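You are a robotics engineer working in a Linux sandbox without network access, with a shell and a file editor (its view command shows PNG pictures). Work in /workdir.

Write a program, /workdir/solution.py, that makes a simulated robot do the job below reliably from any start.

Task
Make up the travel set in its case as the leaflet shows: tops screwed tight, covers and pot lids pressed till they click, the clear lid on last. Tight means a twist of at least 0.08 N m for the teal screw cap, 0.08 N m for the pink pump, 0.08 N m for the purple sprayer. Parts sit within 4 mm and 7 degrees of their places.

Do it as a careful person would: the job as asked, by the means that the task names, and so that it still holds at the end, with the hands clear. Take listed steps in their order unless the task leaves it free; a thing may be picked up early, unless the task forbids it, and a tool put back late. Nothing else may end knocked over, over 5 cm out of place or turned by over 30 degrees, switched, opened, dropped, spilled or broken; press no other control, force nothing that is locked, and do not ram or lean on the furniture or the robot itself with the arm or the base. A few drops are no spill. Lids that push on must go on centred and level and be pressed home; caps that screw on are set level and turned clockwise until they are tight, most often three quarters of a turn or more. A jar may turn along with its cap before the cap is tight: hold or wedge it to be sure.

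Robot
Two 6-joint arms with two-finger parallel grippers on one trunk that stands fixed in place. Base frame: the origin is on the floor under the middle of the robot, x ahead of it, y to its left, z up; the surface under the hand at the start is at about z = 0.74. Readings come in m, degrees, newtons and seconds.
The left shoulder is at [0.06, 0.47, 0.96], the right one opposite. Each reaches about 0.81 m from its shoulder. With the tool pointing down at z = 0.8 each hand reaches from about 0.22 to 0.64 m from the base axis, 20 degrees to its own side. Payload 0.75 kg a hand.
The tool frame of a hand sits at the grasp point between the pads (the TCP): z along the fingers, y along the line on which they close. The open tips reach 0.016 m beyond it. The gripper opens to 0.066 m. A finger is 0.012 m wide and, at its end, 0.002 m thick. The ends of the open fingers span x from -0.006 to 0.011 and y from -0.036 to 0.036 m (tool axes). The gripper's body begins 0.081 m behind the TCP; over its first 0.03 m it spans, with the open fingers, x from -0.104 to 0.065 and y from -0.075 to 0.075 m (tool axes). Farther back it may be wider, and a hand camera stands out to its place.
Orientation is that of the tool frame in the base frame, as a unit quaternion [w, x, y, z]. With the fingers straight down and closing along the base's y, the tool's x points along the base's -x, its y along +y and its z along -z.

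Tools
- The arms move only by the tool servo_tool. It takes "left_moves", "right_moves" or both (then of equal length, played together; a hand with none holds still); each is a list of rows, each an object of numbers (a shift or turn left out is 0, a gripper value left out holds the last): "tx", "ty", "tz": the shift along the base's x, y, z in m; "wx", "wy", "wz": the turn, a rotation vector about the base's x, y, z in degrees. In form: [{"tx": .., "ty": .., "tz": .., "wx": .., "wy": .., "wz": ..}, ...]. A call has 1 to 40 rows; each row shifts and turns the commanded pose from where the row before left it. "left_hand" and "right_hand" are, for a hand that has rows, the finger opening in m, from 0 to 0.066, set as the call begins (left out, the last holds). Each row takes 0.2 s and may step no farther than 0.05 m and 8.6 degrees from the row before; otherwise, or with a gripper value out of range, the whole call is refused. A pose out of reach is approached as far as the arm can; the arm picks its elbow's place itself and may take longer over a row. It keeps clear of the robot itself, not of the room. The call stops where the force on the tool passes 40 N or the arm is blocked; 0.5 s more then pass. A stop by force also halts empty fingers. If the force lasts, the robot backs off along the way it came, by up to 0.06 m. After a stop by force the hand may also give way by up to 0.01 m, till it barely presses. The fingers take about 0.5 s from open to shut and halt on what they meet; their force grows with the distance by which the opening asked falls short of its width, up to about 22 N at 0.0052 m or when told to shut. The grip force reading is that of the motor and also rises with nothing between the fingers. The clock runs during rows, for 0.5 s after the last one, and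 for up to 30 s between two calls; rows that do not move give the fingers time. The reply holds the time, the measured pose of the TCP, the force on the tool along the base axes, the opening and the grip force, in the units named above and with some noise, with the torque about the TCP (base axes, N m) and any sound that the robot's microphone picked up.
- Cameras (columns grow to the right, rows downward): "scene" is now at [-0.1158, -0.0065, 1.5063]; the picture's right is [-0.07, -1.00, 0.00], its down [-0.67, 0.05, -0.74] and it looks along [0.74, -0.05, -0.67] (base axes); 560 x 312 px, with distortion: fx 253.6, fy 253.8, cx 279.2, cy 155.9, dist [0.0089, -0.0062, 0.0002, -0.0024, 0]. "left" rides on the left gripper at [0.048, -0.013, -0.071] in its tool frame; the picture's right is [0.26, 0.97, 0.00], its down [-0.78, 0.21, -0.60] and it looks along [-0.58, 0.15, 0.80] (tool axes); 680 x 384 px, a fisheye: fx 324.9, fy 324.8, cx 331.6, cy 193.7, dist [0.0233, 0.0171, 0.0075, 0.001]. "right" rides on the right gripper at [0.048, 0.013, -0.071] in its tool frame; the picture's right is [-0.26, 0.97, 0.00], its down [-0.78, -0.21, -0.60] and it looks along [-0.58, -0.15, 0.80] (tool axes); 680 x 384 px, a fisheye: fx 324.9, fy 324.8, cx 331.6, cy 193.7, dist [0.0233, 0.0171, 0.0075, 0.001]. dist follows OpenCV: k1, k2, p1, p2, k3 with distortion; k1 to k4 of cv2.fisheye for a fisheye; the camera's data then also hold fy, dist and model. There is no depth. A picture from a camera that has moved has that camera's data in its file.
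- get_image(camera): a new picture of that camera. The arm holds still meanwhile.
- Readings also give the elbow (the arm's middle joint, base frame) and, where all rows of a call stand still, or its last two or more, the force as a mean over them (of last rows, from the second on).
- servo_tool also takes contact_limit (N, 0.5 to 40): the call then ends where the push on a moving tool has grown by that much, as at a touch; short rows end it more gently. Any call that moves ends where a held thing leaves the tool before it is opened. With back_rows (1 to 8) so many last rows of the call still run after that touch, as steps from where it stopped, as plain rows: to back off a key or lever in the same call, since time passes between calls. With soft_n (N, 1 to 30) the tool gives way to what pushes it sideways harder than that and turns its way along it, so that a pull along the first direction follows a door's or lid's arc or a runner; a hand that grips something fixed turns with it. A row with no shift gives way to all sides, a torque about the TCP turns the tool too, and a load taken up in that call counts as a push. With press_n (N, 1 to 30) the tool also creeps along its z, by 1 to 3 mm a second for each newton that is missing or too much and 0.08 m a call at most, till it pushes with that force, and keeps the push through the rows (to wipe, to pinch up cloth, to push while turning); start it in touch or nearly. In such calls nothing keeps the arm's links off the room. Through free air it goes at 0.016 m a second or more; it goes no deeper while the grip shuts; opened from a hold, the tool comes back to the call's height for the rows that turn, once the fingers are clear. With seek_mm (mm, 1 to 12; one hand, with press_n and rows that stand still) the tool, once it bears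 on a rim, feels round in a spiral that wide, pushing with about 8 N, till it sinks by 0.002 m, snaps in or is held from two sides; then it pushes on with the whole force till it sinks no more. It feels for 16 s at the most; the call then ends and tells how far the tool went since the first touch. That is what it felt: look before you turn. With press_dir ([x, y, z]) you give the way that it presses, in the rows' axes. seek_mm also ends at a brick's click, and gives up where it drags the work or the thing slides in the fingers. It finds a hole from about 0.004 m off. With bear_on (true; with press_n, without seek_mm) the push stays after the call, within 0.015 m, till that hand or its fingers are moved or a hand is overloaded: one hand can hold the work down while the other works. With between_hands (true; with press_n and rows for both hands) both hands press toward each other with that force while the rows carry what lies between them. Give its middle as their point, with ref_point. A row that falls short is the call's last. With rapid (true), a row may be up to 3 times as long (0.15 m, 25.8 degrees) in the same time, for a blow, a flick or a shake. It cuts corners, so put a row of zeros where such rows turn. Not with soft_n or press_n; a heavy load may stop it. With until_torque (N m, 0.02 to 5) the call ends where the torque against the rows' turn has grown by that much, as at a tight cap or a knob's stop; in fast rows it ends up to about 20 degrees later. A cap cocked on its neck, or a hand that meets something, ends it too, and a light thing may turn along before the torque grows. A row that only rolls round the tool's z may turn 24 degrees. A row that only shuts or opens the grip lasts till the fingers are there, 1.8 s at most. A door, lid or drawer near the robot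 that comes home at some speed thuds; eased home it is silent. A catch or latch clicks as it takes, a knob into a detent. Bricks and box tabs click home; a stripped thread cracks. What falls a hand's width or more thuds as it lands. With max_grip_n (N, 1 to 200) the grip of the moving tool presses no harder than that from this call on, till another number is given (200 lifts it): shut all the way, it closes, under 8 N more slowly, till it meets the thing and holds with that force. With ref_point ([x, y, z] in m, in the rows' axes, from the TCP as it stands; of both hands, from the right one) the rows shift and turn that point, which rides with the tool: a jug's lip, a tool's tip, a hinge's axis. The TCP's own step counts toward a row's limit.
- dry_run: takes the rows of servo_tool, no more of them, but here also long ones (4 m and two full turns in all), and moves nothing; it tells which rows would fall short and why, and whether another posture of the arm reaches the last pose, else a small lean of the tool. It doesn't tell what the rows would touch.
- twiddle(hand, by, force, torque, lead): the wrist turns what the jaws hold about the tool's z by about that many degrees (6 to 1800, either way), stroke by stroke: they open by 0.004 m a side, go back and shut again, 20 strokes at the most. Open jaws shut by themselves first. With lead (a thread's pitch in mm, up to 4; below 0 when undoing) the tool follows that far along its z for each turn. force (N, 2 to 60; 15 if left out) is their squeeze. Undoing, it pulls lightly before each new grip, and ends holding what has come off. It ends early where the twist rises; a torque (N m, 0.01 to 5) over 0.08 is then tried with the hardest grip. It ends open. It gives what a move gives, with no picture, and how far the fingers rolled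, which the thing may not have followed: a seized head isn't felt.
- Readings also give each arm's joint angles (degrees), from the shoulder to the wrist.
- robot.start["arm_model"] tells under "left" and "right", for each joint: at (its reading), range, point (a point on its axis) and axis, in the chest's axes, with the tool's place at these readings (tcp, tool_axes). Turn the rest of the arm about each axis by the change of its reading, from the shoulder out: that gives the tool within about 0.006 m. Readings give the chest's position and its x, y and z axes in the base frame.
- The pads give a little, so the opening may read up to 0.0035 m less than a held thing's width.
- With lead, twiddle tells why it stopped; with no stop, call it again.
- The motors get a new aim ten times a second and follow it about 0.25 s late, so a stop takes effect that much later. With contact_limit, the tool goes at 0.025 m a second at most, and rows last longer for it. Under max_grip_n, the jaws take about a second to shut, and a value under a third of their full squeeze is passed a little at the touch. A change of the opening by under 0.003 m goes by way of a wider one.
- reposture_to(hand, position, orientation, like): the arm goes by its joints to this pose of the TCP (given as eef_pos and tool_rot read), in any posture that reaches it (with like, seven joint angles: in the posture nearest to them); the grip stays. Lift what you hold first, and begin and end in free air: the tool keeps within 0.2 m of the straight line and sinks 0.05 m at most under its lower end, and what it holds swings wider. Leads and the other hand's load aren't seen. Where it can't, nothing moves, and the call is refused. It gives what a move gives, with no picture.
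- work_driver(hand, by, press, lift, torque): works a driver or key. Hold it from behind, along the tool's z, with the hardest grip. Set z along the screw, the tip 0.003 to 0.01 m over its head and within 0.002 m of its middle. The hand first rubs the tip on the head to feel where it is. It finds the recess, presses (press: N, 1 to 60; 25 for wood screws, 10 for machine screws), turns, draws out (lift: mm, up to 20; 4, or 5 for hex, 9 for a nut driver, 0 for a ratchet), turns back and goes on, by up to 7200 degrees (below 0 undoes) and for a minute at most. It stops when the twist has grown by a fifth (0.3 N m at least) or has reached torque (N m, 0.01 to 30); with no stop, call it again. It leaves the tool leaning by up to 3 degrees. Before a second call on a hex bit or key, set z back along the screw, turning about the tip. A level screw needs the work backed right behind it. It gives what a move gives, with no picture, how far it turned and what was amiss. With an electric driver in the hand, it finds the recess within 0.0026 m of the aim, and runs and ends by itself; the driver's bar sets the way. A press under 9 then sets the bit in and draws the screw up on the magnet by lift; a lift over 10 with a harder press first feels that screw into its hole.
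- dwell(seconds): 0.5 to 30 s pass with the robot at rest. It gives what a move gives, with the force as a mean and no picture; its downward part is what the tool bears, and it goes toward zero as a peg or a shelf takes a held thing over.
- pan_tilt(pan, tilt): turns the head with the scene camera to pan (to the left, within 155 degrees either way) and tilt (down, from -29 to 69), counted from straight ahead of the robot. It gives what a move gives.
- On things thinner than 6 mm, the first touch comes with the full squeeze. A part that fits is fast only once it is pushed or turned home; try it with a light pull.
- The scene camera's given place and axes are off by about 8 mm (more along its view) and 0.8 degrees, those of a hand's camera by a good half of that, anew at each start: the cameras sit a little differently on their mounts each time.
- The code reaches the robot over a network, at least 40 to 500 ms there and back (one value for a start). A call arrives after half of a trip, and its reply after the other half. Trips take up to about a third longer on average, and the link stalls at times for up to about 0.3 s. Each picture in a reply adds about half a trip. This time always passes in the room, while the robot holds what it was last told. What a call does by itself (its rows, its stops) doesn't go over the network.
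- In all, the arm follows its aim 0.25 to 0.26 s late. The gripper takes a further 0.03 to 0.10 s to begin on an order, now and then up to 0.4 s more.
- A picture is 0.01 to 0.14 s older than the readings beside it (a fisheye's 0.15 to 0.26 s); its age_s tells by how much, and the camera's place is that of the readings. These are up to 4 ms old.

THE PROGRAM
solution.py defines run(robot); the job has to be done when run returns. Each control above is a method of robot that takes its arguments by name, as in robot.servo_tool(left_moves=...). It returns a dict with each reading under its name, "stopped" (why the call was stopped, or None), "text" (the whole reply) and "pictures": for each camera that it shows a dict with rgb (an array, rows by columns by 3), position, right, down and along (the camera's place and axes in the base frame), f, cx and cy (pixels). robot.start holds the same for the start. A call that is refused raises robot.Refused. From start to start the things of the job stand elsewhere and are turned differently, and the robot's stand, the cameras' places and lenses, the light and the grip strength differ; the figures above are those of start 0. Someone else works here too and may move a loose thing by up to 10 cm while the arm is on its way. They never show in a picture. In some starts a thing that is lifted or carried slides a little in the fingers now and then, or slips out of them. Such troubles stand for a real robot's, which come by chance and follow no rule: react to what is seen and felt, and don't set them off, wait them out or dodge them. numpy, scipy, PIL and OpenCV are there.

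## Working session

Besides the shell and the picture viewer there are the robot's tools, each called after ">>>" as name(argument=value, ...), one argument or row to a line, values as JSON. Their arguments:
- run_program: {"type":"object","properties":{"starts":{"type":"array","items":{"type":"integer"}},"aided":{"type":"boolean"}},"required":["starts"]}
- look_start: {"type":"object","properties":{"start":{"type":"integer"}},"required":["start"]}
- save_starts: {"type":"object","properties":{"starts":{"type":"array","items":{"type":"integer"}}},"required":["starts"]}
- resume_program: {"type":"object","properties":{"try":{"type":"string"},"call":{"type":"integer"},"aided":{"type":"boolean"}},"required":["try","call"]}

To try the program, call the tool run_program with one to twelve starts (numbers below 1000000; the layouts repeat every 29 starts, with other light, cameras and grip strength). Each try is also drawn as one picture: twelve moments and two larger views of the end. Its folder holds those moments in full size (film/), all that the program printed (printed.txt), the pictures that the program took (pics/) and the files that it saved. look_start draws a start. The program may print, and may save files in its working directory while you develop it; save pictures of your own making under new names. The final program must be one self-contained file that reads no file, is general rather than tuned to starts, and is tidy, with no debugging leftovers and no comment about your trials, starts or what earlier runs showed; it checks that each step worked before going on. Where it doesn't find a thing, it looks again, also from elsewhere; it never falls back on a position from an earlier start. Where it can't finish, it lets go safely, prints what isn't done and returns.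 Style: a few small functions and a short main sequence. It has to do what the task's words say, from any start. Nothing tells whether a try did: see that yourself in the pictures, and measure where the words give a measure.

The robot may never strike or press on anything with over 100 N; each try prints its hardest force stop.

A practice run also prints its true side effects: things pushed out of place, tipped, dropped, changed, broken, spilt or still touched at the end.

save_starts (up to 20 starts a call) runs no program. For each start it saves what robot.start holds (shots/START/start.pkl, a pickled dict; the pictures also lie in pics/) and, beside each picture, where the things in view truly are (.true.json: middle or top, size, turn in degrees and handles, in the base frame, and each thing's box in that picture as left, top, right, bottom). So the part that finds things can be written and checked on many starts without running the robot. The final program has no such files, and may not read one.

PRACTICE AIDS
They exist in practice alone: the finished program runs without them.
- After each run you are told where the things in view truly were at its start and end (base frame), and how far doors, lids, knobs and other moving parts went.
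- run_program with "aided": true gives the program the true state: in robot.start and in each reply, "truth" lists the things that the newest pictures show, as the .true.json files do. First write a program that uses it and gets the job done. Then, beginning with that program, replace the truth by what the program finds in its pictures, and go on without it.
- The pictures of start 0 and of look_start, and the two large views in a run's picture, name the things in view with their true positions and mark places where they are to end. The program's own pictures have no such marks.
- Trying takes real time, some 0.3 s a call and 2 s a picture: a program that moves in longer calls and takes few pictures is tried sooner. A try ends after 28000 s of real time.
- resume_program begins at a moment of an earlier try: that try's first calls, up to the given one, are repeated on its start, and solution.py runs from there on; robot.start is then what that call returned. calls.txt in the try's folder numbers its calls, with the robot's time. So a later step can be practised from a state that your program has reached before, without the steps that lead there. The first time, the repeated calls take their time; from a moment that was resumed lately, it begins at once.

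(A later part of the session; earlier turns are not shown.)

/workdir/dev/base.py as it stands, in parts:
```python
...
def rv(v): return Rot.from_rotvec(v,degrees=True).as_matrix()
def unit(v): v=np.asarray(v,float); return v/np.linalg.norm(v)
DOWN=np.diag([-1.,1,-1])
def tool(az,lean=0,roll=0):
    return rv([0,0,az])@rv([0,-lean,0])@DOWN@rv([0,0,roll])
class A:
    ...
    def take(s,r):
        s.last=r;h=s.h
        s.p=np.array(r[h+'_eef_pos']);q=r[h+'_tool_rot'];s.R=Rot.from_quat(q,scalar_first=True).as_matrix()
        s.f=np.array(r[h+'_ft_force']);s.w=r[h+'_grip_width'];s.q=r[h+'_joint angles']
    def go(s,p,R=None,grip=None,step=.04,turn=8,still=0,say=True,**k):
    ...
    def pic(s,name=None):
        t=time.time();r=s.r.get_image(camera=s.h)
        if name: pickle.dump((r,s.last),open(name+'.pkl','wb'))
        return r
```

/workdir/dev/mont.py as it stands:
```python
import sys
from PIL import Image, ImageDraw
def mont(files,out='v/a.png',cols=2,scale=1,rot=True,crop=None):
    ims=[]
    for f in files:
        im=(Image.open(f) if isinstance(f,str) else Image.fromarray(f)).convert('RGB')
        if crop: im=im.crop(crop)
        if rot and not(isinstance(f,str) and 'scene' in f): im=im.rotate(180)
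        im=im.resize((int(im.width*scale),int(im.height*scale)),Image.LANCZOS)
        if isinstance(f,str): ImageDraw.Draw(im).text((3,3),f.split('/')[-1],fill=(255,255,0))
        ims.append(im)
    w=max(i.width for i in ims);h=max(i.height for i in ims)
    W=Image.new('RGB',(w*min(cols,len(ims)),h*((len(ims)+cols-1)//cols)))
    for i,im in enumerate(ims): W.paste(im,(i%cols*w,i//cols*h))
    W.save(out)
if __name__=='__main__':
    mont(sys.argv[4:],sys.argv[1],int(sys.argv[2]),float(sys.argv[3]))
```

View /workdir/v/a.png

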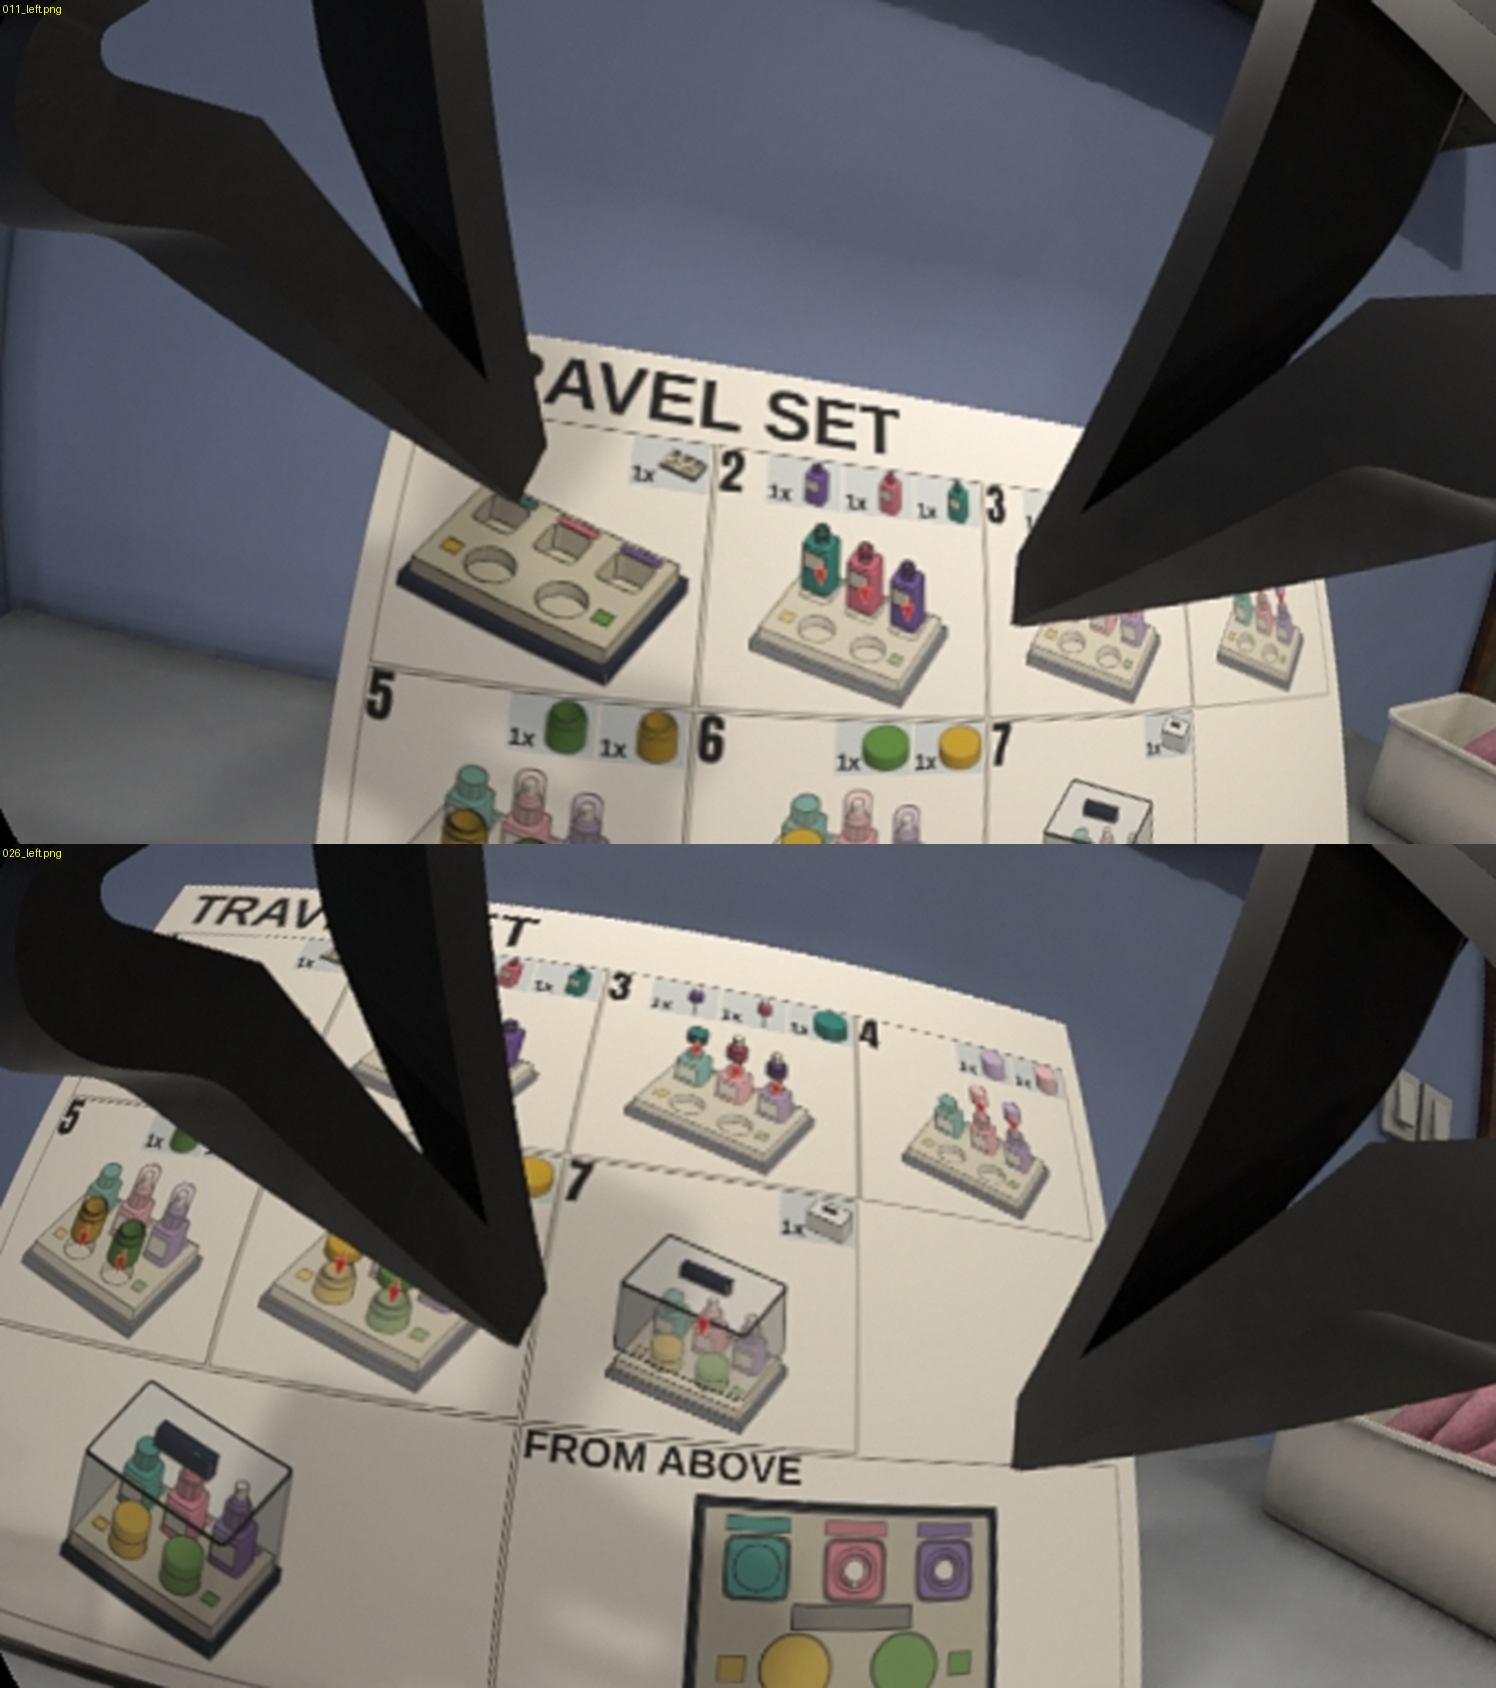

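View /workdir/v/b.png

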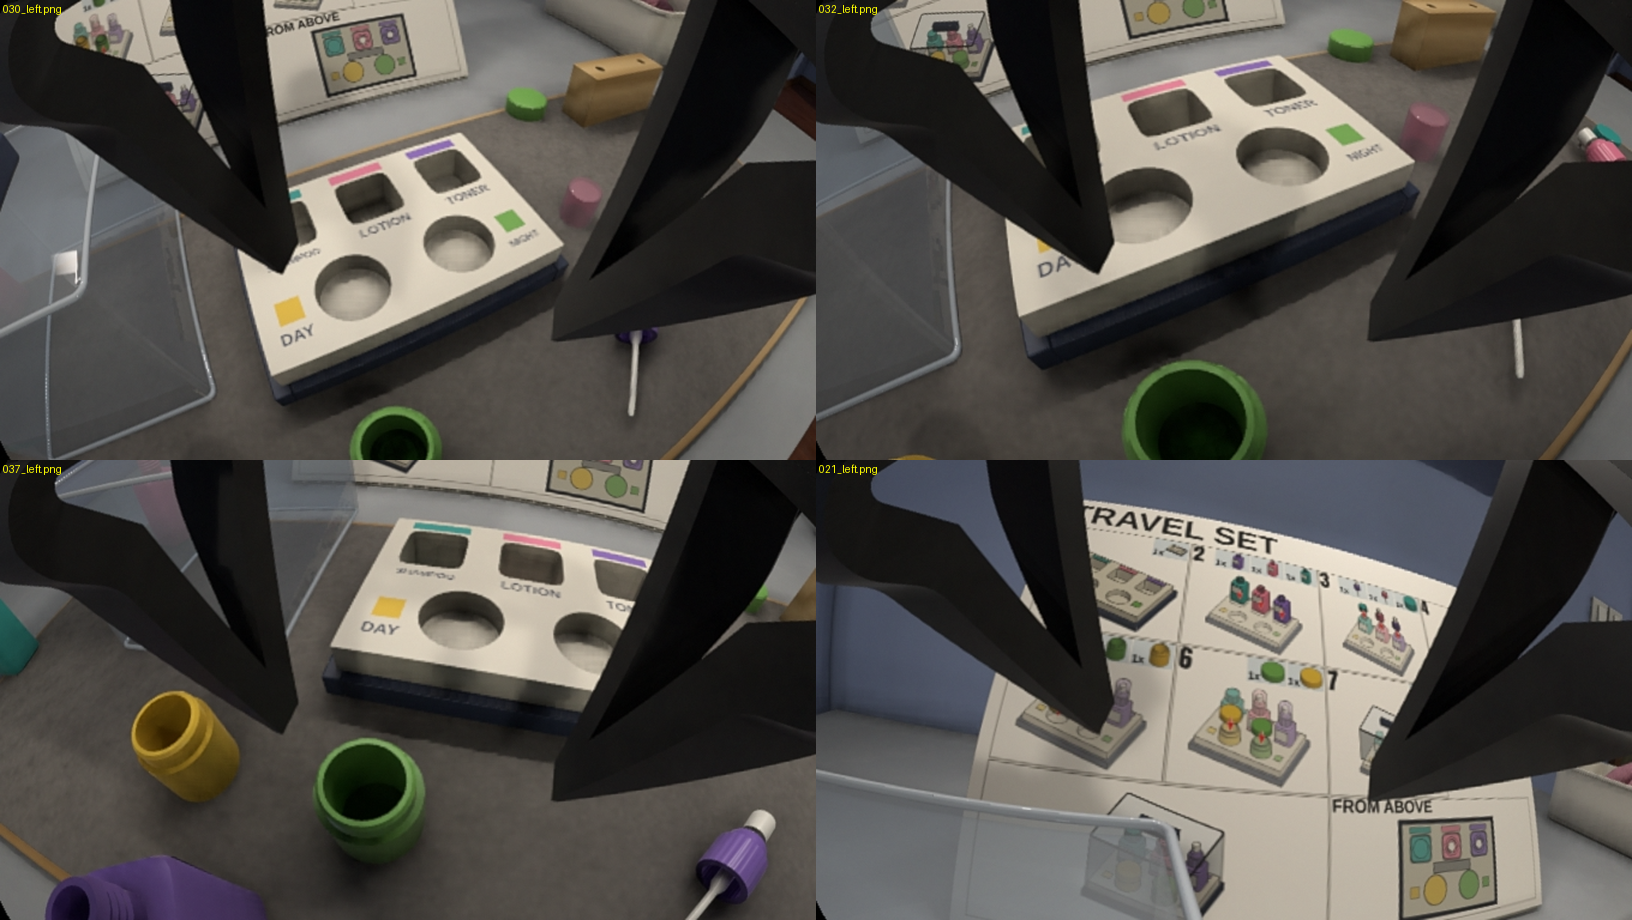

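```bash
cd /workdir && cat >> dev/base.py <<'E'
UP=np.hypot(.3,.06);BEND=np.degrees(np.arctan2(.06,.3))
def sh(h): return np.array([.06,.47 if h=='left' else -.47,.96])
def fk(h,q,frames=False):
    m=-1 if h=='left' else 1
    R=rv([0,0,m*q[0]]);p=sh(h);F=[(p,m*R[:,2])]
    R=R@rv([0,q[1],0]);F.append((p,R[:,1]));p=p+R@[.06,0,.3]
    R=R@rv([0,q[2],0]);F.append((p,R[:,1]));p=p+R@[0,0,.3]
    R=R@rv([0,0,m*q[3]]);F.append((p,m*R[:,2]))
    R=R@rv([0,q[4],0]);F.append((p,R[:,1]))
    R=R@rv([0,0,m*q[5]]);F.append((p,m*R[:,2]));p=p+R@[0,0,.1997]
    return (p,R,F) if frames else (p,R)
def ik(h,p,R):
    m=-1 if h=='left' else 1
    w=p-R[:,2]*.1997-sh(h);d=np.linalg.norm(w)
    if d>UP+.3: return None
    a=np.degrees(np.arctan2(w[1],w[0]));el=np.degrees(np.arcsin(w[2]/d))
    q2=90-BEND-el-np.degrees(np.arccos((UP**2+d*d-.09)/(2*UP*d)))
    q3=BEND+np.degrees(np.arccos((d*d-UP**2-.09)/(.6*UP)))
    M=(rv([0,0,a])@rv([0,q2+q3,0])).T@R
    return np.array([m*a,q2,q3,m*np.degrees(np.arctan2(M[1,2],M[0,2])),np.degrees(np.arccos(M[2,2])),m*np.degrees(np.arctan2(M[2,1],-M[2,0]))])
E
cat > dev/e2.py <<'E'
def jgo(a,q,log,**k):
    q0=ik(a.h,a.cp,a.cR);n=1
    while True:
        P=[fk(a.h,q0+(q-q0)*i/n) for i in range(n+1)]
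        D=[np.r_[P[i+1][0]-P[i][0],Rot.from_matrix(P[i+1][1]@P[i][1].T).as_rotvec(degrees=True)] for i in range(n)]
        if all(np.linalg.norm(d[:3])<.045 and np.linalg.norm(d[3:])<8.4 for d in D):break
        n+=1
    rows=[dict(zip(('tx','ty','tz','wx','wy','wz'),map(float,d))) for d in D]+[{'tx':0.}]*2
    for i in range(0,len(rows),40): r=a.r.servo_tool(**{a.h+'_moves':rows[i:i+40]},**k)
    a.take(r);a.cp,a.cR=P[-1]
    if r['stopped'] or 'short' in r['text']: print(r['text'])
    log.append(dict(h=a.h,qc=q,p=a.p,R=a.R,q=a.q,f=a.f,m=r[a.h+'_torque'],w=a.w,t=r['time_s']))
def run(robot):
    rng=np.random.default_rng(1)
    C=np.array([t for t in robot.start['truth'] if t['name']=='travel case'][0]['centre'])
    L=A(robot,'left');R=A(robot,'right');log=[]
    R.go([.3,-.45,1.05]);L.go([.3,.5,1.05])
    robot.pan_tilt(pan=0,tilt=52);scene=robot.get_image(camera='scene')
    for a in (L,R):
        home=ik(a.h,a.cp,a.cR);n=0
        while n<22:
            az0=-45 if a is L else 45
            T=tool(az0+rng.uniform(-50,50),rng.uniform(5,55),rng.choice([0,0,130,-130])+rng.uniform(-40,40))
            look=T@unit([-.55,0,.83]);cam=C-look*rng.uniform(.2,.36)+rng.normal(0,.015,3);p=cam-T@[.048,0,-.071]
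            q=ik(a.h,p,T)
            if q is None or p[2]<.93 or cam[2]<.95 or q[2]<36 or q[1]>66 or not 15<q[4]<120 or abs(q[3])>100 or abs(q[5])>168: continue
            q0=ik(a.h,a.cp,a.cR)
            if min(fk(a.h,q0+(q-q0)*t)[0][2] for t in np.linspace(0,1,9))<.925: continue
            n+=1
            jgo(a,q,log,**{a.h+'_hand':[.066,.066,.04,.02,0.][n] if n<5 else .066});log[-1]['pic']=a.pic()['pictures'][a.h]
            if n in(8,16):
                for k in range(12):
                    q=q+np.array([1,-1,-1,1,1,1])*(.35 if k<6 else -.35)*np.array([1,1,1,2,2,2])
                    jgo(a,q,log)
                    if n==8: log[-1]['pic']=a.pic()['pictures'][a.h]
        jgo(a,home,log)
    pickle.dump((log,scene),open('log.pkl','wb'))
E
cat dev/base.py dev/e2.py > solution.py; cd dev; python3 -c "
from base import *
for s in range(4):
  d=pickle.load(open(f'../shots/{s}/start.pkl','rb'))
  for h in('left','right'):
    m=d['arm_model'][h];q=np.delete(m['at'],2);p,R=fk(h,q);print(((p-m['tcp']-[0,0,.96])*1e3).round(2),abs(R-np.array(m['tool_axes']).T).max().round(4),(ik(h,p,R)-q).round(3))
"
```

```text
[ 0.21 -0.37 -0.03] 0.0009 [ 0.  0.  0.  0. -0.  0.]
[ 0.17  0.32 -0.1 ] 0.0008 [ 0.  0. -0.  0.  0.  0.]
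[ 0.15 -0.35 -0.07] 0.0009 [ 0.  0. -0.  0.  0.  0.]
[ 0.31  0.24 -0.  ] 0.0008 [ 0. -0.  0. -0. -0.  0.]
[ 0.11 -0.33 -0.11] 0.0009 [ 0.  0.  0. -0. -0.  0.]
[ 0.32  0.31 -0.08] 0.0008 [ 0. -0. -0. -0.  0.  0.]
[ 0.25 -0.23 -0.03] 0.0009 [ 0. -0. -0.  0.  0.  0.]
[ 0.15  0.28 -0.23] 0.0009 [ 0. -0.  0. -0. -0.  0.]
```

>>> run_program(
  starts=[1,2,6,13],
  aided=true,
)

```text
start 1: the program ran to its end; ended at 293 s after 168 calls; force stops 0; side effects: none; picture: runs/005_start1/film.png
truly, at the start (base frame, m): teal travel bottle middle [0.312, 0.193, 0.79], turned -43.0 degrees; pink travel bottle middle [0.332, 0.396, 0.79], turned -73.0 degrees; purple travel bottle middle [0.694, 0.281, 0.757], turned 7.0 degrees; yellow travel pot middle [0.378, -0.203, 0.768], turned 96.0 degrees; green travel pot middle [0.327, 0.273, 0.768], turned -18.0 degrees; clear case lid middle [0.447, 0.435, 0.814], turned -101.0 degrees; teal screw cap middle [0.318, 0.126, 0.757], turned 96.0 degrees; pink pump middle [0.653, -0.12, 0.752], turned 36.0 degrees; purple sprayer middle [0.642, -0.22, 0.758], turned -155.0 degrees; pink pump cover middle [0.597, -0.294, 0.762], turned -152.0 degrees; purple sprayer cover middle [0.438, -0.109, 0.762], turned -176.0 degrees; yellow pot lid middle [0.344, 0.03, 0.756], turned 173.0 degrees; green pot lid middle [0.455, -0.378, 0.752], turned -100.0 degrees; travel case middle [0.495, 0.018, 0.764], turned -90.0 degrees; brown felt board middle [0.455, 0.018, 0.771], turned -90.0 degrees
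truly, at the end (base frame, m): teal travel bottle middle [0.312, 0.193, 0.79], turned -43.0 degrees; pink travel bottle middle [0.332, 0.396, 0.79], turned -73.0 degrees; purple travel bottle middle [0.694, 0.281, 0.757], turned 7.0 degrees; yellow travel pot middle [0.378, -0.203, 0.768], turned 96.0 degrees; green travel pot middle [0.327, 0.273, 0.768], turned -18.0 degrees; clear case lid middle [0.447, 0.435, 0.814], turned -101.0 degrees; teal screw cap middle [0.318, 0.126, 0.757], turned 96.0 degrees; pink pump middle [0.653, -0.12, 0.752], turned 36.0 degrees; purple sprayer middle [0.642, -0.22, 0.758], turned -155.0 degrees; purple sprayer cover middle [0.438, -0.109, 0.762], turned -176.0 degrees; yellow pot lid middle [0.344, 0.03, 0.756], turned 173.0 degrees; green pot lid middle [0.455, -0.378, 0.752], turned -100.0 degrees
right t1.9 real1.9 cmd [ 300. -450. 1050.] err [3.1 2.9 4.2] [ 0.6 -0.1 -0. ] F [2.6 1.1 0.5] M [-0.03, -0.01, -0.04] w 0.0661 q [5.4, -21.1, 0.0, 112.5, 0.0, 89.5, 5.2] None []
left t4.7 real2.6 cmd [ 300.  500. 1050.] err [-0.9 -0.2  7.8] [-1.4 -0.1  0.2] F [-0.4  1.1  0.7] M [0.01, 0.04, 0.03] w 0.066 q [-7.2, -21.8, 0.0, 112.5, 0.2, 90.1, -7.3] None []

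start 2: the program ran to its end; ended at 303 s after 168 calls; force stops 0; side effects: none; picture: runs/005_start2/film.png
truly, at the start (base frame, m): teal travel bottle middle [0.512, 0.153, 0.79], turned 135.0 degrees; pink travel bottle middle [0.304, 0.386, 0.79], turned -89.0 degrees; purple travel bottle middle [0.316, 0.163, 0.79], turned 141.0 degrees; yellow travel pot middle [0.33, -0.02, 0.768], turned 93.0 degrees; green travel pot middle [0.366, -0.077, 0.768], turned -171.0 degrees; clear case lid middle [0.481, 0.287, 0.816], turned 177.0 degrees; teal screw cap middle [0.306, 0.105, 0.757], turned -178.0 degrees; pink pump middle [0.397, -0.003, 0.76], turned -10.0 degrees; purple sprayer middle [0.411, -0.347, 0.76], turned -137.0 degrees; pink pump cover middle [0.576, -0.179, 0.762], turned 35.0 degrees; purple sprayer cover middle [0.379, -0.188, 0.762], turned -110.0 degrees; yellow pot lid middle [0.635, -0.261, 0.748], turned -56.0 degrees; green pot lid middle [0.331, -0.337, 0.756], turned 97.0 degrees; travel case middle [0.495, 0.018, 0.764], turned -90.0 degrees; brown felt board middle [0.455, 0.018, 0.771], turned -90.0 degrees; travel set leaflet middle [0.757, 0.088, 0.873], turned -84.0 degrees
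truly, at the end (base frame, m): teal travel bottle middle [0.512, 0.153, 0.79], turned 135.0 degrees; pink travel bottle middle [0.304, 0.386, 0.79], turned -89.0 degrees; purple travel bottle middle [0.316, 0.163, 0.79], turned 141.0 degrees; yellow travel pot middle [0.33, -0.02, 0.768], turned 93.0 degrees; green travel pot middle [0.366, -0.077, 0.768], turned -171.0 degrees; clear case lid middle [0.481, 0.287, 0.816], turned 177.0 degrees; teal screw cap middle [0.306, 0.105, 0.757], turned -178.0 degrees; pink pump middle [0.397, -0.003, 0.76], turned -10.0 degrees; purple sprayer middle [0.411, -0.347, 0.76], turned -137.0 degrees; pink pump cover middle [0.576, -0.179, 0.762], turned 35.0 degrees; purple sprayer cover middle [0.379, -0.188, 0.762], turned -110.0 degrees; yellow pot lid middle [0.635, -0.261, 0.748], turned -56.0 degrees; green pot lid middle [0.331, -0.337, 0.756], turned 97.0 degrees
right t2.2 real2.7 cmd [ 300. -450. 1050.] err [3.3 0.8 5.7] [ 1.  -0.1 -0.1] F [2.3 0.  1.4] M [0.07, -0.02, -0.05] w 0.0658 q [4.7, -21.3, 0.0, 112.4, 0.3, 89.6, 4.5] None []
left t4.9 real3.0 cmd [ 300.  500. 1050.] err [-0.6 -2.   1.5] [-1.3  0.9  0.2] F [-0.2  0.2 -1. ] M [-0.07, -0.02, 0.02] w 0.0659 q [-6.5, -21.2, 0.0, 113.1, -0.1, 89.8, -6.6] None []

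start 6: the program ran to its end; ended at 279 s after 167 calls; force stops 0; side effects: none; picture: runs/005_start6/film.png
truly, at the start (base frame, m): teal travel bottle middle [0.31, 0.252, 0.79], turned 29.0 degrees; pink travel bottle middle [0.355, 0.521, 0.757], turned 18.0 degrees; purple travel bottle middle [0.308, 0.18, 0.79], turned -39.0 degrees; yellow travel pot middle [0.313, -0.071, 0.768], turned -142.0 degrees; green travel pot middle [0.412, 0.254, 0.768], turned -165.0 degrees; clear case lid middle [0.536, 0.415, 0.816], turned 65.0 degrees; pink pump middle [0.481, -0.357, 0.753], turned -144.0 degrees; purple sprayer middle [0.615, 0.067, 0.758], turned -3.0 degrees; pink pump cover middle [0.464, -0.085, 0.762], turned 81.0 degrees; purple sprayer cover middle [0.35, -0.333, 0.754], turned 111.0 degrees; yellow pot lid middle [0.556, -0.308, 0.756], turned -176.0 degrees; green pot lid middle [0.6, -0.116, 0.756], turned 109.0 degrees; travel case middle [0.495, 0.068, 0.764], turned -90.0 degrees; brown felt board middle [0.455, 0.068, 0.771], turned -90.0 degrees
truly, at the end (base frame, m): teal travel bottle middle [0.31, 0.252, 0.79], turned 29.0 degrees; pink travel bottle middle [0.355, 0.521, 0.757], turned 18.0 degrees; purple travel bottle middle [0.308, 0.18, 0.79], turned -39.0 degrees; yellow travel pot middle [0.313, -0.071, 0.768], turned -142.0 degrees; green travel pot middle [0.412, 0.254, 0.768], turned -165.0 degrees; clear case lid middle [0.536, 0.415, 0.816], turned 65.0 degrees; teal screw cap middle [0.618, -0.219, 0.754], turned -114.0 degrees; pink pump middle [0.481, -0.357, 0.753], turned -144.0 degrees; purple sprayer middle [0.615, 0.067, 0.758], turned -3.0 degrees; pink pump cover middle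 [0.464, -0.085, 0.762], turned 81.0 degrees; purple sprayer cover middle [0.35, -0.333, 0.754], turned 111.0 degrees; yellow pot lid middle [0.556, -0.308, 0.756], turned -176.0 degrees; green pot lid middle [0.6, -0.116, 0.756], turned 109.0 degrees
right t2.0 real2.0 cmd [ 300. -450. 1050.] err [0.5 1.  2.7] [ 0.7  0.1 -0.2] F [1.8 0.6 1.3] M [0.01, 0.05, 0.01] w 0.0663 q [5.1, -21.7, 0.0, 113.3, -0.2, 89.3, 4.9] None []
left t4.8 real2.7 cmd [ 300.  500. 1050.] err [-0.6 -4.1  1. ] [-1.5  0.7  0.2] F [-0.3 -0.5 -1.5] M [-0.04, -0.03, 0.04] w 0.0661 q [-6.4, -21.3, 0.0, 113.3, 0.2, 89.5, -6.4] None []

start 13: the program ran to its end; ended at 291 s after 168 calls; force stops 0; side effects: none; picture: runs/005_start13/film.png
truly, at the start (base frame, m): teal travel bottle middle [0.438, 0.265, 0.79], turned 176.0 degrees; pink travel bottle middle [0.318, 0.446, 0.757], turned -11.0 degrees; purple travel bottle middle [0.321, 0.153, 0.79], turned -61.0 degrees; yellow travel pot middle [0.29, 0.278, 0.766], turned -70.0 degrees; green travel pot middle [0.41, 0.211, 0.768], turned 93.0 degrees; clear case lid middle [0.517, 0.396, 0.816], turned 5.0 degrees; teal screw cap middle [0.315, -0.05, 0.757], turned -60.0 degrees; pink pump middle [0.367, 0.048, 0.76], turned 127.0 degrees; purple sprayer middle [0.519, -0.312, 0.76], turned 149.0 degrees; pink pump cover middle [0.314, -0.31, 0.762], turned -133.0 degrees; purple sprayer cover middle [0.488, -0.388, 0.753], turned -171.0 degrees; yellow pot lid middle [0.441, -0.375, 0.753], turned 105.0 degrees; green pot lid middle [0.358, -0.12, 0.756], turned 54.0 degrees; brown felt board middle [0.455, 0.018, 0.771], turned -90.0 degrees; travel case middle [0.495, 0.018, 0.764], turned -90.0 degrees
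truly, at the end (base frame, m): teal travel bottle middle [0.438, 0.265, 0.79], turned 176.0 degrees; pink travel bottle middle [0.318, 0.446, 0.757], turned -11.0 degrees; purple travel bottle middle [0.321, 0.153, 0.79], turned -61.0 degrees; yellow travel pot middle [0.29, 0.278, 0.766], turned -70.0 degrees; green travel pot middle [0.41, 0.211, 0.768], turned 93.0 degrees; clear case lid middle [0.517, 0.396, 0.816], turned 5.0 degrees; teal screw cap middle [0.315, -0.05, 0.757], turned -60.0 degrees; pink pump middle [0.367, 0.048, 0.76], turned 127.0 degrees; purple sprayer middle [0.519, -0.312, 0.76], turned 149.0 degrees; pink pump cover middle [0.314, -0.31, 0.762], turned -133.0 degrees; purple sprayer cover middle [0.488, -0.388, 0.753], turned -171.0 degrees; yellow pot lid middle [0.441, -0.375, 0.753], turned 105.0 degrees; green pot lid middle [0.358, -0.12, 0.756], turned 54.0 degrees
right t2.4 real2.5 cmd [ 300. -450. 1050.] err [2.  2.6 6.6] [ 1.1 -0.1 -0.2] F [3.  1.1 0.4] M [0.04, -0.02, -0.05] w 0.0661 q [5.2, -21.4, 0.0, 112.3, 0.2, 89.9, 5.1] None []
left t4.8 real2.4 cmd [ 300.  500. 1050.] err [ 1.5 -0.9  4.6] [-0.9  0.2  0.1] F [1.6 0.1 1.6] M [-0.01, 0.06, 0.0] w 0.066 q [-6.8, -21.3, 0.0, 112.6, -0.1, 89.6, -6.9] None []
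```

```bash
cd /workdir/dev && cat > an1.py <<'E'
from base import *
np.set_printoptions(precision=2,suppress=True,linewidth=170)
def grav(h,q):
    p,R,F=fk(h,q,True)
    el=F[2][0];w=F[3][0]
    M=[((F[1][0]+el)/2,.8,2),((el+w)/2,.75,3),(w+R[:,2]*.08,.6,6)]
    return np.array([sum(np.cross(c-F[j][0],[0,0,-9.81*m])@F[j][1] for c,m,k in M if j<k) for j in range(6)])
if __name__=='__main__':
  for s in(1,2,6,13):
    log,_=pickle.load(open(f'../runs/005_start{s}/log.pkl','rb'))
    for h in('left','right'):
        l=[e for e in log if e['h']==h]
        qc=np.array([e['qc'] for e in l]);qm=np.array([ik(h,e['p'],e['R']) for e in l]);qr=np.array([np.delete(e['q'],2) for e in l])
        G=np.array([grav(h,q) for q in qm])
        d=np.diff(qc,axis=0);lag=(qc-qm)[1:];G=G[1:]
        out=[]
        for j in range(6):
            b=abs(d[:,j])>3
            X=np.c_[np.sign(d[b,j]),np.ones(b.sum()),G[b,j]] if j in(1,2,3,4) else np.c_[np.sign(d[b,j]),np.ones(b.sum())]
            c=np.linalg.lstsq(X,lag[b,j],rcond=None)[0];out.append(f'{c}~{np.std(X@c-lag[b,j]):.2f}')
        print(s,h[0],*out)
        if s==1 and h=='left':
            print((qm-qr).mean(0),(qm-qr).std(0))
            for i in range(4,22):print(d[i].round(1),lag[i],l[i+1]['f'])
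E
python3 an1.py
```

```text
1 l [ 0.05 -0.02]~0.42 [ 0.12  2.26 -0.59]~0.87 [-1.21  8.43 -2.15]~1.72 [ -0.74   1.23 -16.83]~2.82 [-0.47 -3.34  3.32]~1.72 [-0.9  -0.22]~3.42
[-0.   -0.09  0.13 -0.   -0.04  0.07] [0.03 0.08 0.16 0.07 0.1  0.08]
[ -22.3   25.2  -43.9   10.4   20.  -119.8] [ 0.17 -3.72  6.89 -0.17 -6.16 -0.96] [-5.3  4.1 -1.6]
[ 16.1 -23.3  45.2   3.5 -54.6 231.1] [-0.3  -1.2   0.61  3.37 -1.3  -3.11] [ 3.  -3.1  0.3]
[   8.3  -15.3   21.8  -55.    15.5 -174.3] [ 0.77 -0.91  1.66 -3.31 -1.87  3.15] [ 2.6 -2.6 -1.2]
[ 0.4 -0.3 -0.3  0.7  0.7  0.7] [ 0.87 -0.89  1.27 -3.38 -1.88  3.98] [ 1.9 -0.9 -0.3]
[ 0.4 -0.3 -0.3  0.7  0.7  0.7] [ 0.81 -0.73  0.9  -3.37 -1.91  4.28] [ 0.1 -1.3 -1.2]
[ 0.4 -0.3 -0.3  0.7  0.7  0.7] [ 0.72 -0.76  0.66 -2.81 -1.72  3.49] [ 1.1 -0.4 -1.4]
[ 0.4 -0.3 -0.3  0.7  0.7  0.7] [ 0.88 -0.75  0.6  -3.05 -1.75  3.55] [ 0.8 -0.7 -2.3]
[ 0.4 -0.3 -0.3  0.7  0.7  0.7] [ 0.97 -0.76  0.72 -3.35 -1.81  4.07] [-0.2 -0.3 -1.5]
[ 0.4 -0.3 -0.3  0.7  0.7  0.7] [ 0.91 -0.66  0.3  -2.72 -1.5   3.4 ] [-0.8  0.3 -2.6]
[-0.4  0.3  0.3 -0.7 -0.7 -0.7] [ 0.52 -0.3   0.75 -3.38 -1.79  3.26] [-0.4  0.  -0.9]
[-0.4  0.3  0.3 -0.7 -0.7 -0.7] [ 0.33  0.02  1.12 -3.58 -2.03  3.28] [-0.6  0.5 -0.5]
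[-0.4  0.3  0.3 -0.7 -0.7 -0.7] [ 0.19  0.27  1.39 -3.3  -1.96  2.94] [-0.7  0.2  0.7]
[-0.4  0.3  0.3 -0.7 -0.7 -0.7] [ 0.18  0.4   1.64 -3.37 -2.15  3.07] [ 0.4 -1.6  1.5]
[-0.4  0.3  0.3 -0.7 -0.7 -0.7] [ 0.14  0.4   1.4  -2.98 -1.98  3.17] [0.2 0.  0.7]
[-0.4  0.3  0.3 -0.7 -0.7 -0.7] [ 0.19  0.39  1.58 -3.68 -1.9   3.61] [ 0.7 -0.1  1.1]
[ 14.2  -0.9   2.7  19.9  -1.5 114.5] [ 0.24 -0.2  -0.16  0.03  0.19  0.82] [ 1.1 -1.8  0.2]
[  -4.9   -0.3   -0.5  -35.2   -0.6 -126.4] [-0.06 -0.08  1.24 -3.61 -1.7   3.63] [-1.1  1.5 -0.4]
[  5.5  27.5 -44.   17.4  12.9 -92.6] [-0.17 -1.05  1.79 -0.05 -3.17  0.9 ] [-0.9  3.6 -1.3]
1 r [ 0.06 -0.08]~0.39 [ 0.64  2.52 -0.56]~0.56 [  0.64 -34.03  11.98]~0.76 [  1.1    0.81 -11.6 ]~2.22 [  0.11  -0.01 -10.67]~1.23 [-0.59 -0.66]~3.14
2 l [ 0.11 -0.04]~0.40 [ 0.12  2.31 -0.67]~0.96 [-1.15 -0.61  1.2 ]~2.05 [ -0.55   1.03 -16.85]~2.84 [-0.34 -3.27  2.42]~1.88 [-1.04 -0.18]~3.42
2 r [0.17 0.  ]~0.32 [ 0.58  1.48 -0.42]~0.62 [  0.43 -28.97  10.35]~0.88 [  0.82   0.74 -11.28]~2.12 [-0.08 -0.26 -9.65]~1.27 [-0.44 -0.51]~2.90
6 l [-0.    0.01]~0.35 [ 0.34  1.47 -0.49]~0.73 [-0.38 -9.1   3.98]~1.31 [ 0.2  -0.24 -9.38]~2.36 [-0.29 -2.18 -4.76]~1.64 [0.22 0.84]~2.74
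6 r [ 0.04 -0.02]~0.37 [ 0.73  1.45 -0.35]~0.58 [  0.77 -28.03   9.6 ]~0.91 [ 0.78  0.23 -4.98]~1.63 [ 0.24 -0.28 -7.83]~1.39 [-0.45 -0.33]~1.71
13 l [0.14 0.05]~0.31 [ 0.21  1.58 -0.49]~0.62 [-0.82  0.66  0.39]~1.30 [ -0.46   0.84 -14.18]~2.39 [-0.43 -2.38  0.87]~1.34 [-0.87 -0.07]~2.77
13 r [ 0.01 -0.03]~0.46 [ 0.6   1.73 -0.43]~0.65 [  0.56 -28.63  10.19]~1.03 [  0.87   0.91 -11.01]~2.44 [ -0.1   -0.26 -10.12]~1.58 [-0.32 -0.67]~3.16
```

```bash
cd /workdir/dev && cat > an1b.py <<'E'
from an1 import *
from scipy.optimize import least_squares
for s in(1,2,6,13):
    log,_=pickle.load(open(f'../runs/005_start{s}/log.pkl','rb'))
    st=pickle.load(open(f'../shots/{s}/start.pkl','rb'))
    for h in('left','right'):
        l=[e for e in log if e['h']==h]
        qm=np.array([ik(h,e['p'],e['R']) for e in l]);G=np.array([grav(h,q) for q in qm])[1:]
        P=[fk(h,e['qc']) for e in l]
        def f(x,show=False):
            qc=np.array([ik(h,p+x[:3]*1e-3,R@rv(x[3:])) for p,R in P])
            d=np.diff(qc,axis=0);lag=(qc-qm)[1:];res=[];out=[]
            for j in range(6):
                b=abs(d[:,j])>4
                X=np.c_[np.sign(d[b,j]),G[b,j],G[b,j]*np.sign(d[b,j])] if j==1 else np.c_[np.sign(d[b,j]),G[b,j]] if j in(2,3,4) else np.c_[np.sign(d[b,j])]
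                c=np.linalg.lstsq(X,lag[b,j],rcond=None)[0];res.append(X@c-lag[b,j]);out.append(f'{c}~{np.std(res[-1]):.2f}')
            if show:
                print(s,h[0],x,*out)
                if s==1 and h=='left':
                    for i in range(4,22):print(d[i].round(1),lag[i],l[i+1]['f'])
            return np.concatenate(res)
        x=least_squares(f,np.zeros(6)).x;f(x,True)
        print('   start',Rot.from_matrix(Rot.from_quat(st[h+'_tool_rot'],scalar_first=True).as_matrix().T@DOWN).as_rotvec(degrees=True))
E
python3 an1b.py
```

```text
1 l [ 0.11 -0.62 10.39  1.27 -0.63 -0.05] [0.22]~0.12 [ 0.08 -0.16  0.1 ]~0.13 [ 0.44 -0.32]~0.24 [ 0.06 -0.5 ]~0.21 [ 0.09 -0.04]~0.23 [0.32]~0.20
[ -22.    29.5  -51.9   10.    26.1 -118.4] [ 0.04 -0.45 -1.35  0.39  0.11 -0.27] [-5.3  4.1 -1.6]
[ 16.9 -27.2  52.5  -0.4 -59.8 233.9] [ 0.34 -1.85 -0.39 -0.04 -0.17  0.39] [ 3.  -3.1  0.3]
[   7.3  -15.2   20.7  -48.4   16.4 -181.5] [ 0.36 -1.39 -0.47 -0.09  0.16 -0.48] [ 2.6 -2.6 -1.2]
[ 0.3 -0.3 -0.4  0.6  0.7  0.8] [ 0.44 -1.35 -0.87 -0.23  0.14  0.42] [ 1.9 -0.9 -0.3]
[ 0.3 -0.3 -0.4  0.6  0.7  0.8] [ 0.37 -1.17 -1.25 -0.28  0.11  0.78] [ 0.1 -1.3 -1.2]
[ 0.3 -0.3 -0.4  0.6  0.7  0.8] [ 0.27 -1.19 -1.49  0.22  0.28  0.06] [ 1.1 -0.4 -1.4]
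[ 0.3 -0.3 -0.4  0.6  0.7  0.8] [ 0.41 -1.16 -1.56 -0.07  0.25  0.18] [ 0.8 -0.7 -2.3]
[ 0.3 -0.3 -0.4  0.6  0.7  0.8] [ 0.49 -1.15 -1.45 -0.43  0.18  0.76] [-0.2 -0.3 -1.5]
[ 0.3 -0.3 -0.4  0.6  0.7  0.8] [ 0.41 -1.04 -1.87  0.15  0.48  0.16] [-0.8  0.3 -2.6]
[-0.3  0.3  0.4 -0.6 -0.7 -0.8] [ 0.04 -0.7  -1.42 -0.46  0.2  -0.05] [-0.4  0.  -0.9]
[-0.3  0.3  0.4 -0.6 -0.7 -0.8] [-0.14 -0.4  -1.04 -0.61 -0.04 -0.09] [-0.6  0.5 -0.5]
[-0.3  0.3  0.4 -0.6 -0.7 -0.8] [-0.27 -0.16 -0.76 -0.27  0.05 -0.5 ] [-0.7  0.2  0.7]
[-0.3  0.3  0.4 -0.6 -0.7 -0.8] [-0.27 -0.04 -0.51 -0.28 -0.13 -0.43] [ 0.4 -1.6  1.5]
[-0.3  0.3  0.4 -0.6 -0.7 -0.8] [-0.29 -0.06 -0.74  0.17  0.05 -0.39] [0.2 0.  0.7]
[-0.3  0.3  0.4 -0.6 -0.7 -0.8] [-0.22 -0.08 -0.55 -0.47  0.14 -0.02] [ 0.7 -0.1  1.1]
[ 14.6  -1.8   4.9  16.8  -3.7 117.7] [ 0.21 -1.61 -0.09  0.11  0.02  0.39] [ 1.1 -1.8  0.2]
[  -5.     0.7   -3.   -31.6    1.6 -130.1] [-0.22 -0.44 -1.15  0.05  0.32 -0.55] [-1.1  1.5 -0.4]
[  6.   28.7 -45.   13.7  14.2 -89.6] [ 0.17 -0.24 -1.55 -0.02  0.22 -0.3 ] [-0.9  3.6 -1.3]
   start [ 1.15 -0.69 -0.23]
1 r [-0.62  0.18  9.08 -0.71 -1.17  0.06] [0.21]~0.13 [ 0.24 -0.21  0.08]~0.13 [ 0.34 -0.16]~0.28 [ 0.04 -1.77]~0.21 [ 0.06 -0.56]~0.26 [0.28]~0.21
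   start [-0.57 -1.03  0.23]
2 l [-0.14 -3.13  8.98  1.11 -0.86  0.21] [0.21]~0.17 [ 0.79 -0.14 -0.01]~0.20 [ 0.47 -0.25]~0.42 [ 0.1  -0.94]~0.25 [ 0.03 -0.54]~0.27 [0.41]~0.26
   start [ 1.15 -0.8  -0.23]
2 r [ 0.89  0.4   8.76 -0.89 -0.92  0.03] [0.3]~0.14 [ 0.55 -0.2   0.03]~0.17 [ 0.25 -0.18]~0.25 [ 0.01 -1.83]~0.21 [-0.   -0.75]~0.18 [0.33]~0.31
   start [-0.8  -0.8   0.23]
6 l [-0.07 -1.15 10.36  1.2  -0.8   0.02] [0.2]~0.09 [ 0.4  -0.22  0.05]~0.15 [ 0.36 -0.08]~0.28 [ 0.13 -1.43]~0.16 [ 0.01 -1.24]~0.20 [0.42]~0.13
   start [ 1.15 -0.69 -0.23]
6 r [-0.77 -0.79  9.39 -0.95 -0.79  0.17] [0.28]~0.11 [ 0.14 -0.23  0.1 ]~0.09 [ 0.41 -0.14]~0.19 [ 0.1  -0.86]~0.19 [ 0.12 -0.82]~0.19 [0.37]~0.23
   start [-0.92 -0.69  0.34]
13 l [-0.29 -0.63  7.7   0.96 -0.7   0.11] [0.29]~0.10 [ 0.53 -0.19  0.03]~0.15 [ 0.3  -0.18]~0.25 [ 0.13 -1.05]~0.16 [-0.  -0.3]~0.24 [0.28]~0.20
   start [ 0.92 -0.69 -0.11]
13 r [-0.98  0.33 10.48 -1.12 -0.91 -0.04] [0.17]~0.12 [ 0.32 -0.24  0.07]~0.14 [ 0.37 -0.13]~0.26 [ 0.07 -1.18]~0.31 [ 0.08 -0.64]~0.26 [0.39]~0.33
   start [-1.03 -0.8   0.34]
```

```bash
cd /workdir/dev && cat > cam.py <<'E'
from base import *
from scipy.optimize import least_squares
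from scipy import ndimage as ndi
np.set_printoptions(precision=2,suppress=True,linewidth=170)
def T4(p=(0,0,0),R=np.eye(3)):
    T=np.eye(4);T[:3,:3]=R;T[:3,3]=p;return T
def ap(T,P): return np.asarray(P)@T[:3,:3].T+T[:3,3]
inv=np.linalg.inv
def dT(x): return T4(np.asarray(x[:3])*1e-3,rv(x[3:6]))
def vec(T): return np.r_[T[:3,3]*1e3,Rot.from_matrix(T[:3,:3]).as_rotvec(degrees=True)]
def camT(p): return T4(p['position'],Rot.from_matrix(np.c_[p['right'],p['down'],p['along']]).as_matrix())
def proj(p,X):
    X=np.asarray(X,float);k=p['dist']
    if p['model']=='fisheye':
        r=np.hypot(X[...,0],X[...,1])+1e-12;t=np.arctan2(r,X[...,2]);t2=t*t
        s=t*(1+t2*(k[0]+t2*(k[1]+t2*(k[2]+t2*k[3]))))/r;x,y=X[...,0]*s,X[...,1]*s
    else:
        a,b=X[...,0]/X[...,2],X[...,1]/X[...,2];r2=a*a+b*b;s=1+r2*(k[0]+r2*(k[1]+r2*k[4]))
        x=a*s+2*k[2]*a*b+k[3]*(r2+2*a*a);y=b*s+k[2]*(r2+2*b*b)+2*k[3]*a*b
    return np.stack([x*p['f']+p['cx'],y*p['fy']+p['cy']],-1)
def rays(p,uv):
    K=np.array([[p['f'],0,p['cx']],[0,p['fy'],p['cy']],[0,0,1]]);uv=np.asarray(uv,float).reshape(-1,1,2)
    n=(cv2.fisheye.undistortPoints(uv,K,np.array(p['dist'],float)) if p['model']=='fisheye' else cv2.undistortPoints(uv,K,np.array(p['dist'],float)))[:,0]
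    d=np.c_[n,np.ones(len(n))];return d/np.linalg.norm(d,axis=1)[:,None]
def samp(img,uv): return cv2.remap(img,uv[...,0].astype('f4'),uv[...,1].astype('f4'),cv2.INTER_CUBIC,borderMode=cv2.BORDER_REPLICATE)
def loadpic(f):
    import json
    p=json.load(open(f.replace('.png','.json')));p['rgb']=cv2.imread(f)[...,::-1].copy();return p
E
python3 -c "
from cam import *
from mont import mont
p=loadpic('../runs/004_start0/pics/030_left.png')
# case frame: x away from the robot, y left, origin top centre
uv=np.array([[278,387],[564,245],[460,133]])/1.2;uv=np.array([679,383])-uv
P=np.array([[-.06,.087,0],[-.06,-.087,0],[.06,-.087,0]])
T0=inv(camT(p))@T4([.545,.068,.78])
x=least_squares(lambda x:(proj(p,ap(T0@dT(x),P))-uv).ravel(),np.zeros(6)).x;print(x)
T=T0@dT(x)
X,Y=np.mgrid[.07:-.07:-.0002,.1:-.1:-.0002]
im=samp(p['rgb'],proj(p,ap(T,np.stack([X,Y,0*X],-1))))
im[::50,::4]=im[::4,::50]=(255,0,0)
mont([im],'../v/a.png',rot=False)
ims=[]
for s in (1,2,6,13):
    log,_=pickle.load(open(f'../runs/005_start{s}/log.pkl','rb'));l=[e['pic']['rgb'] for e in log if 'pic' in e]
    ims+=[l[{1:1,2:2,6:3,13:25}[s]],l[{1:36,2:37,6:60,13:64}[s]]]
mont(ims,'../v/b.png',2)
"
```

```text
[-6.41  2.02 -5.34 -8.44  2.78  0.78]
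```

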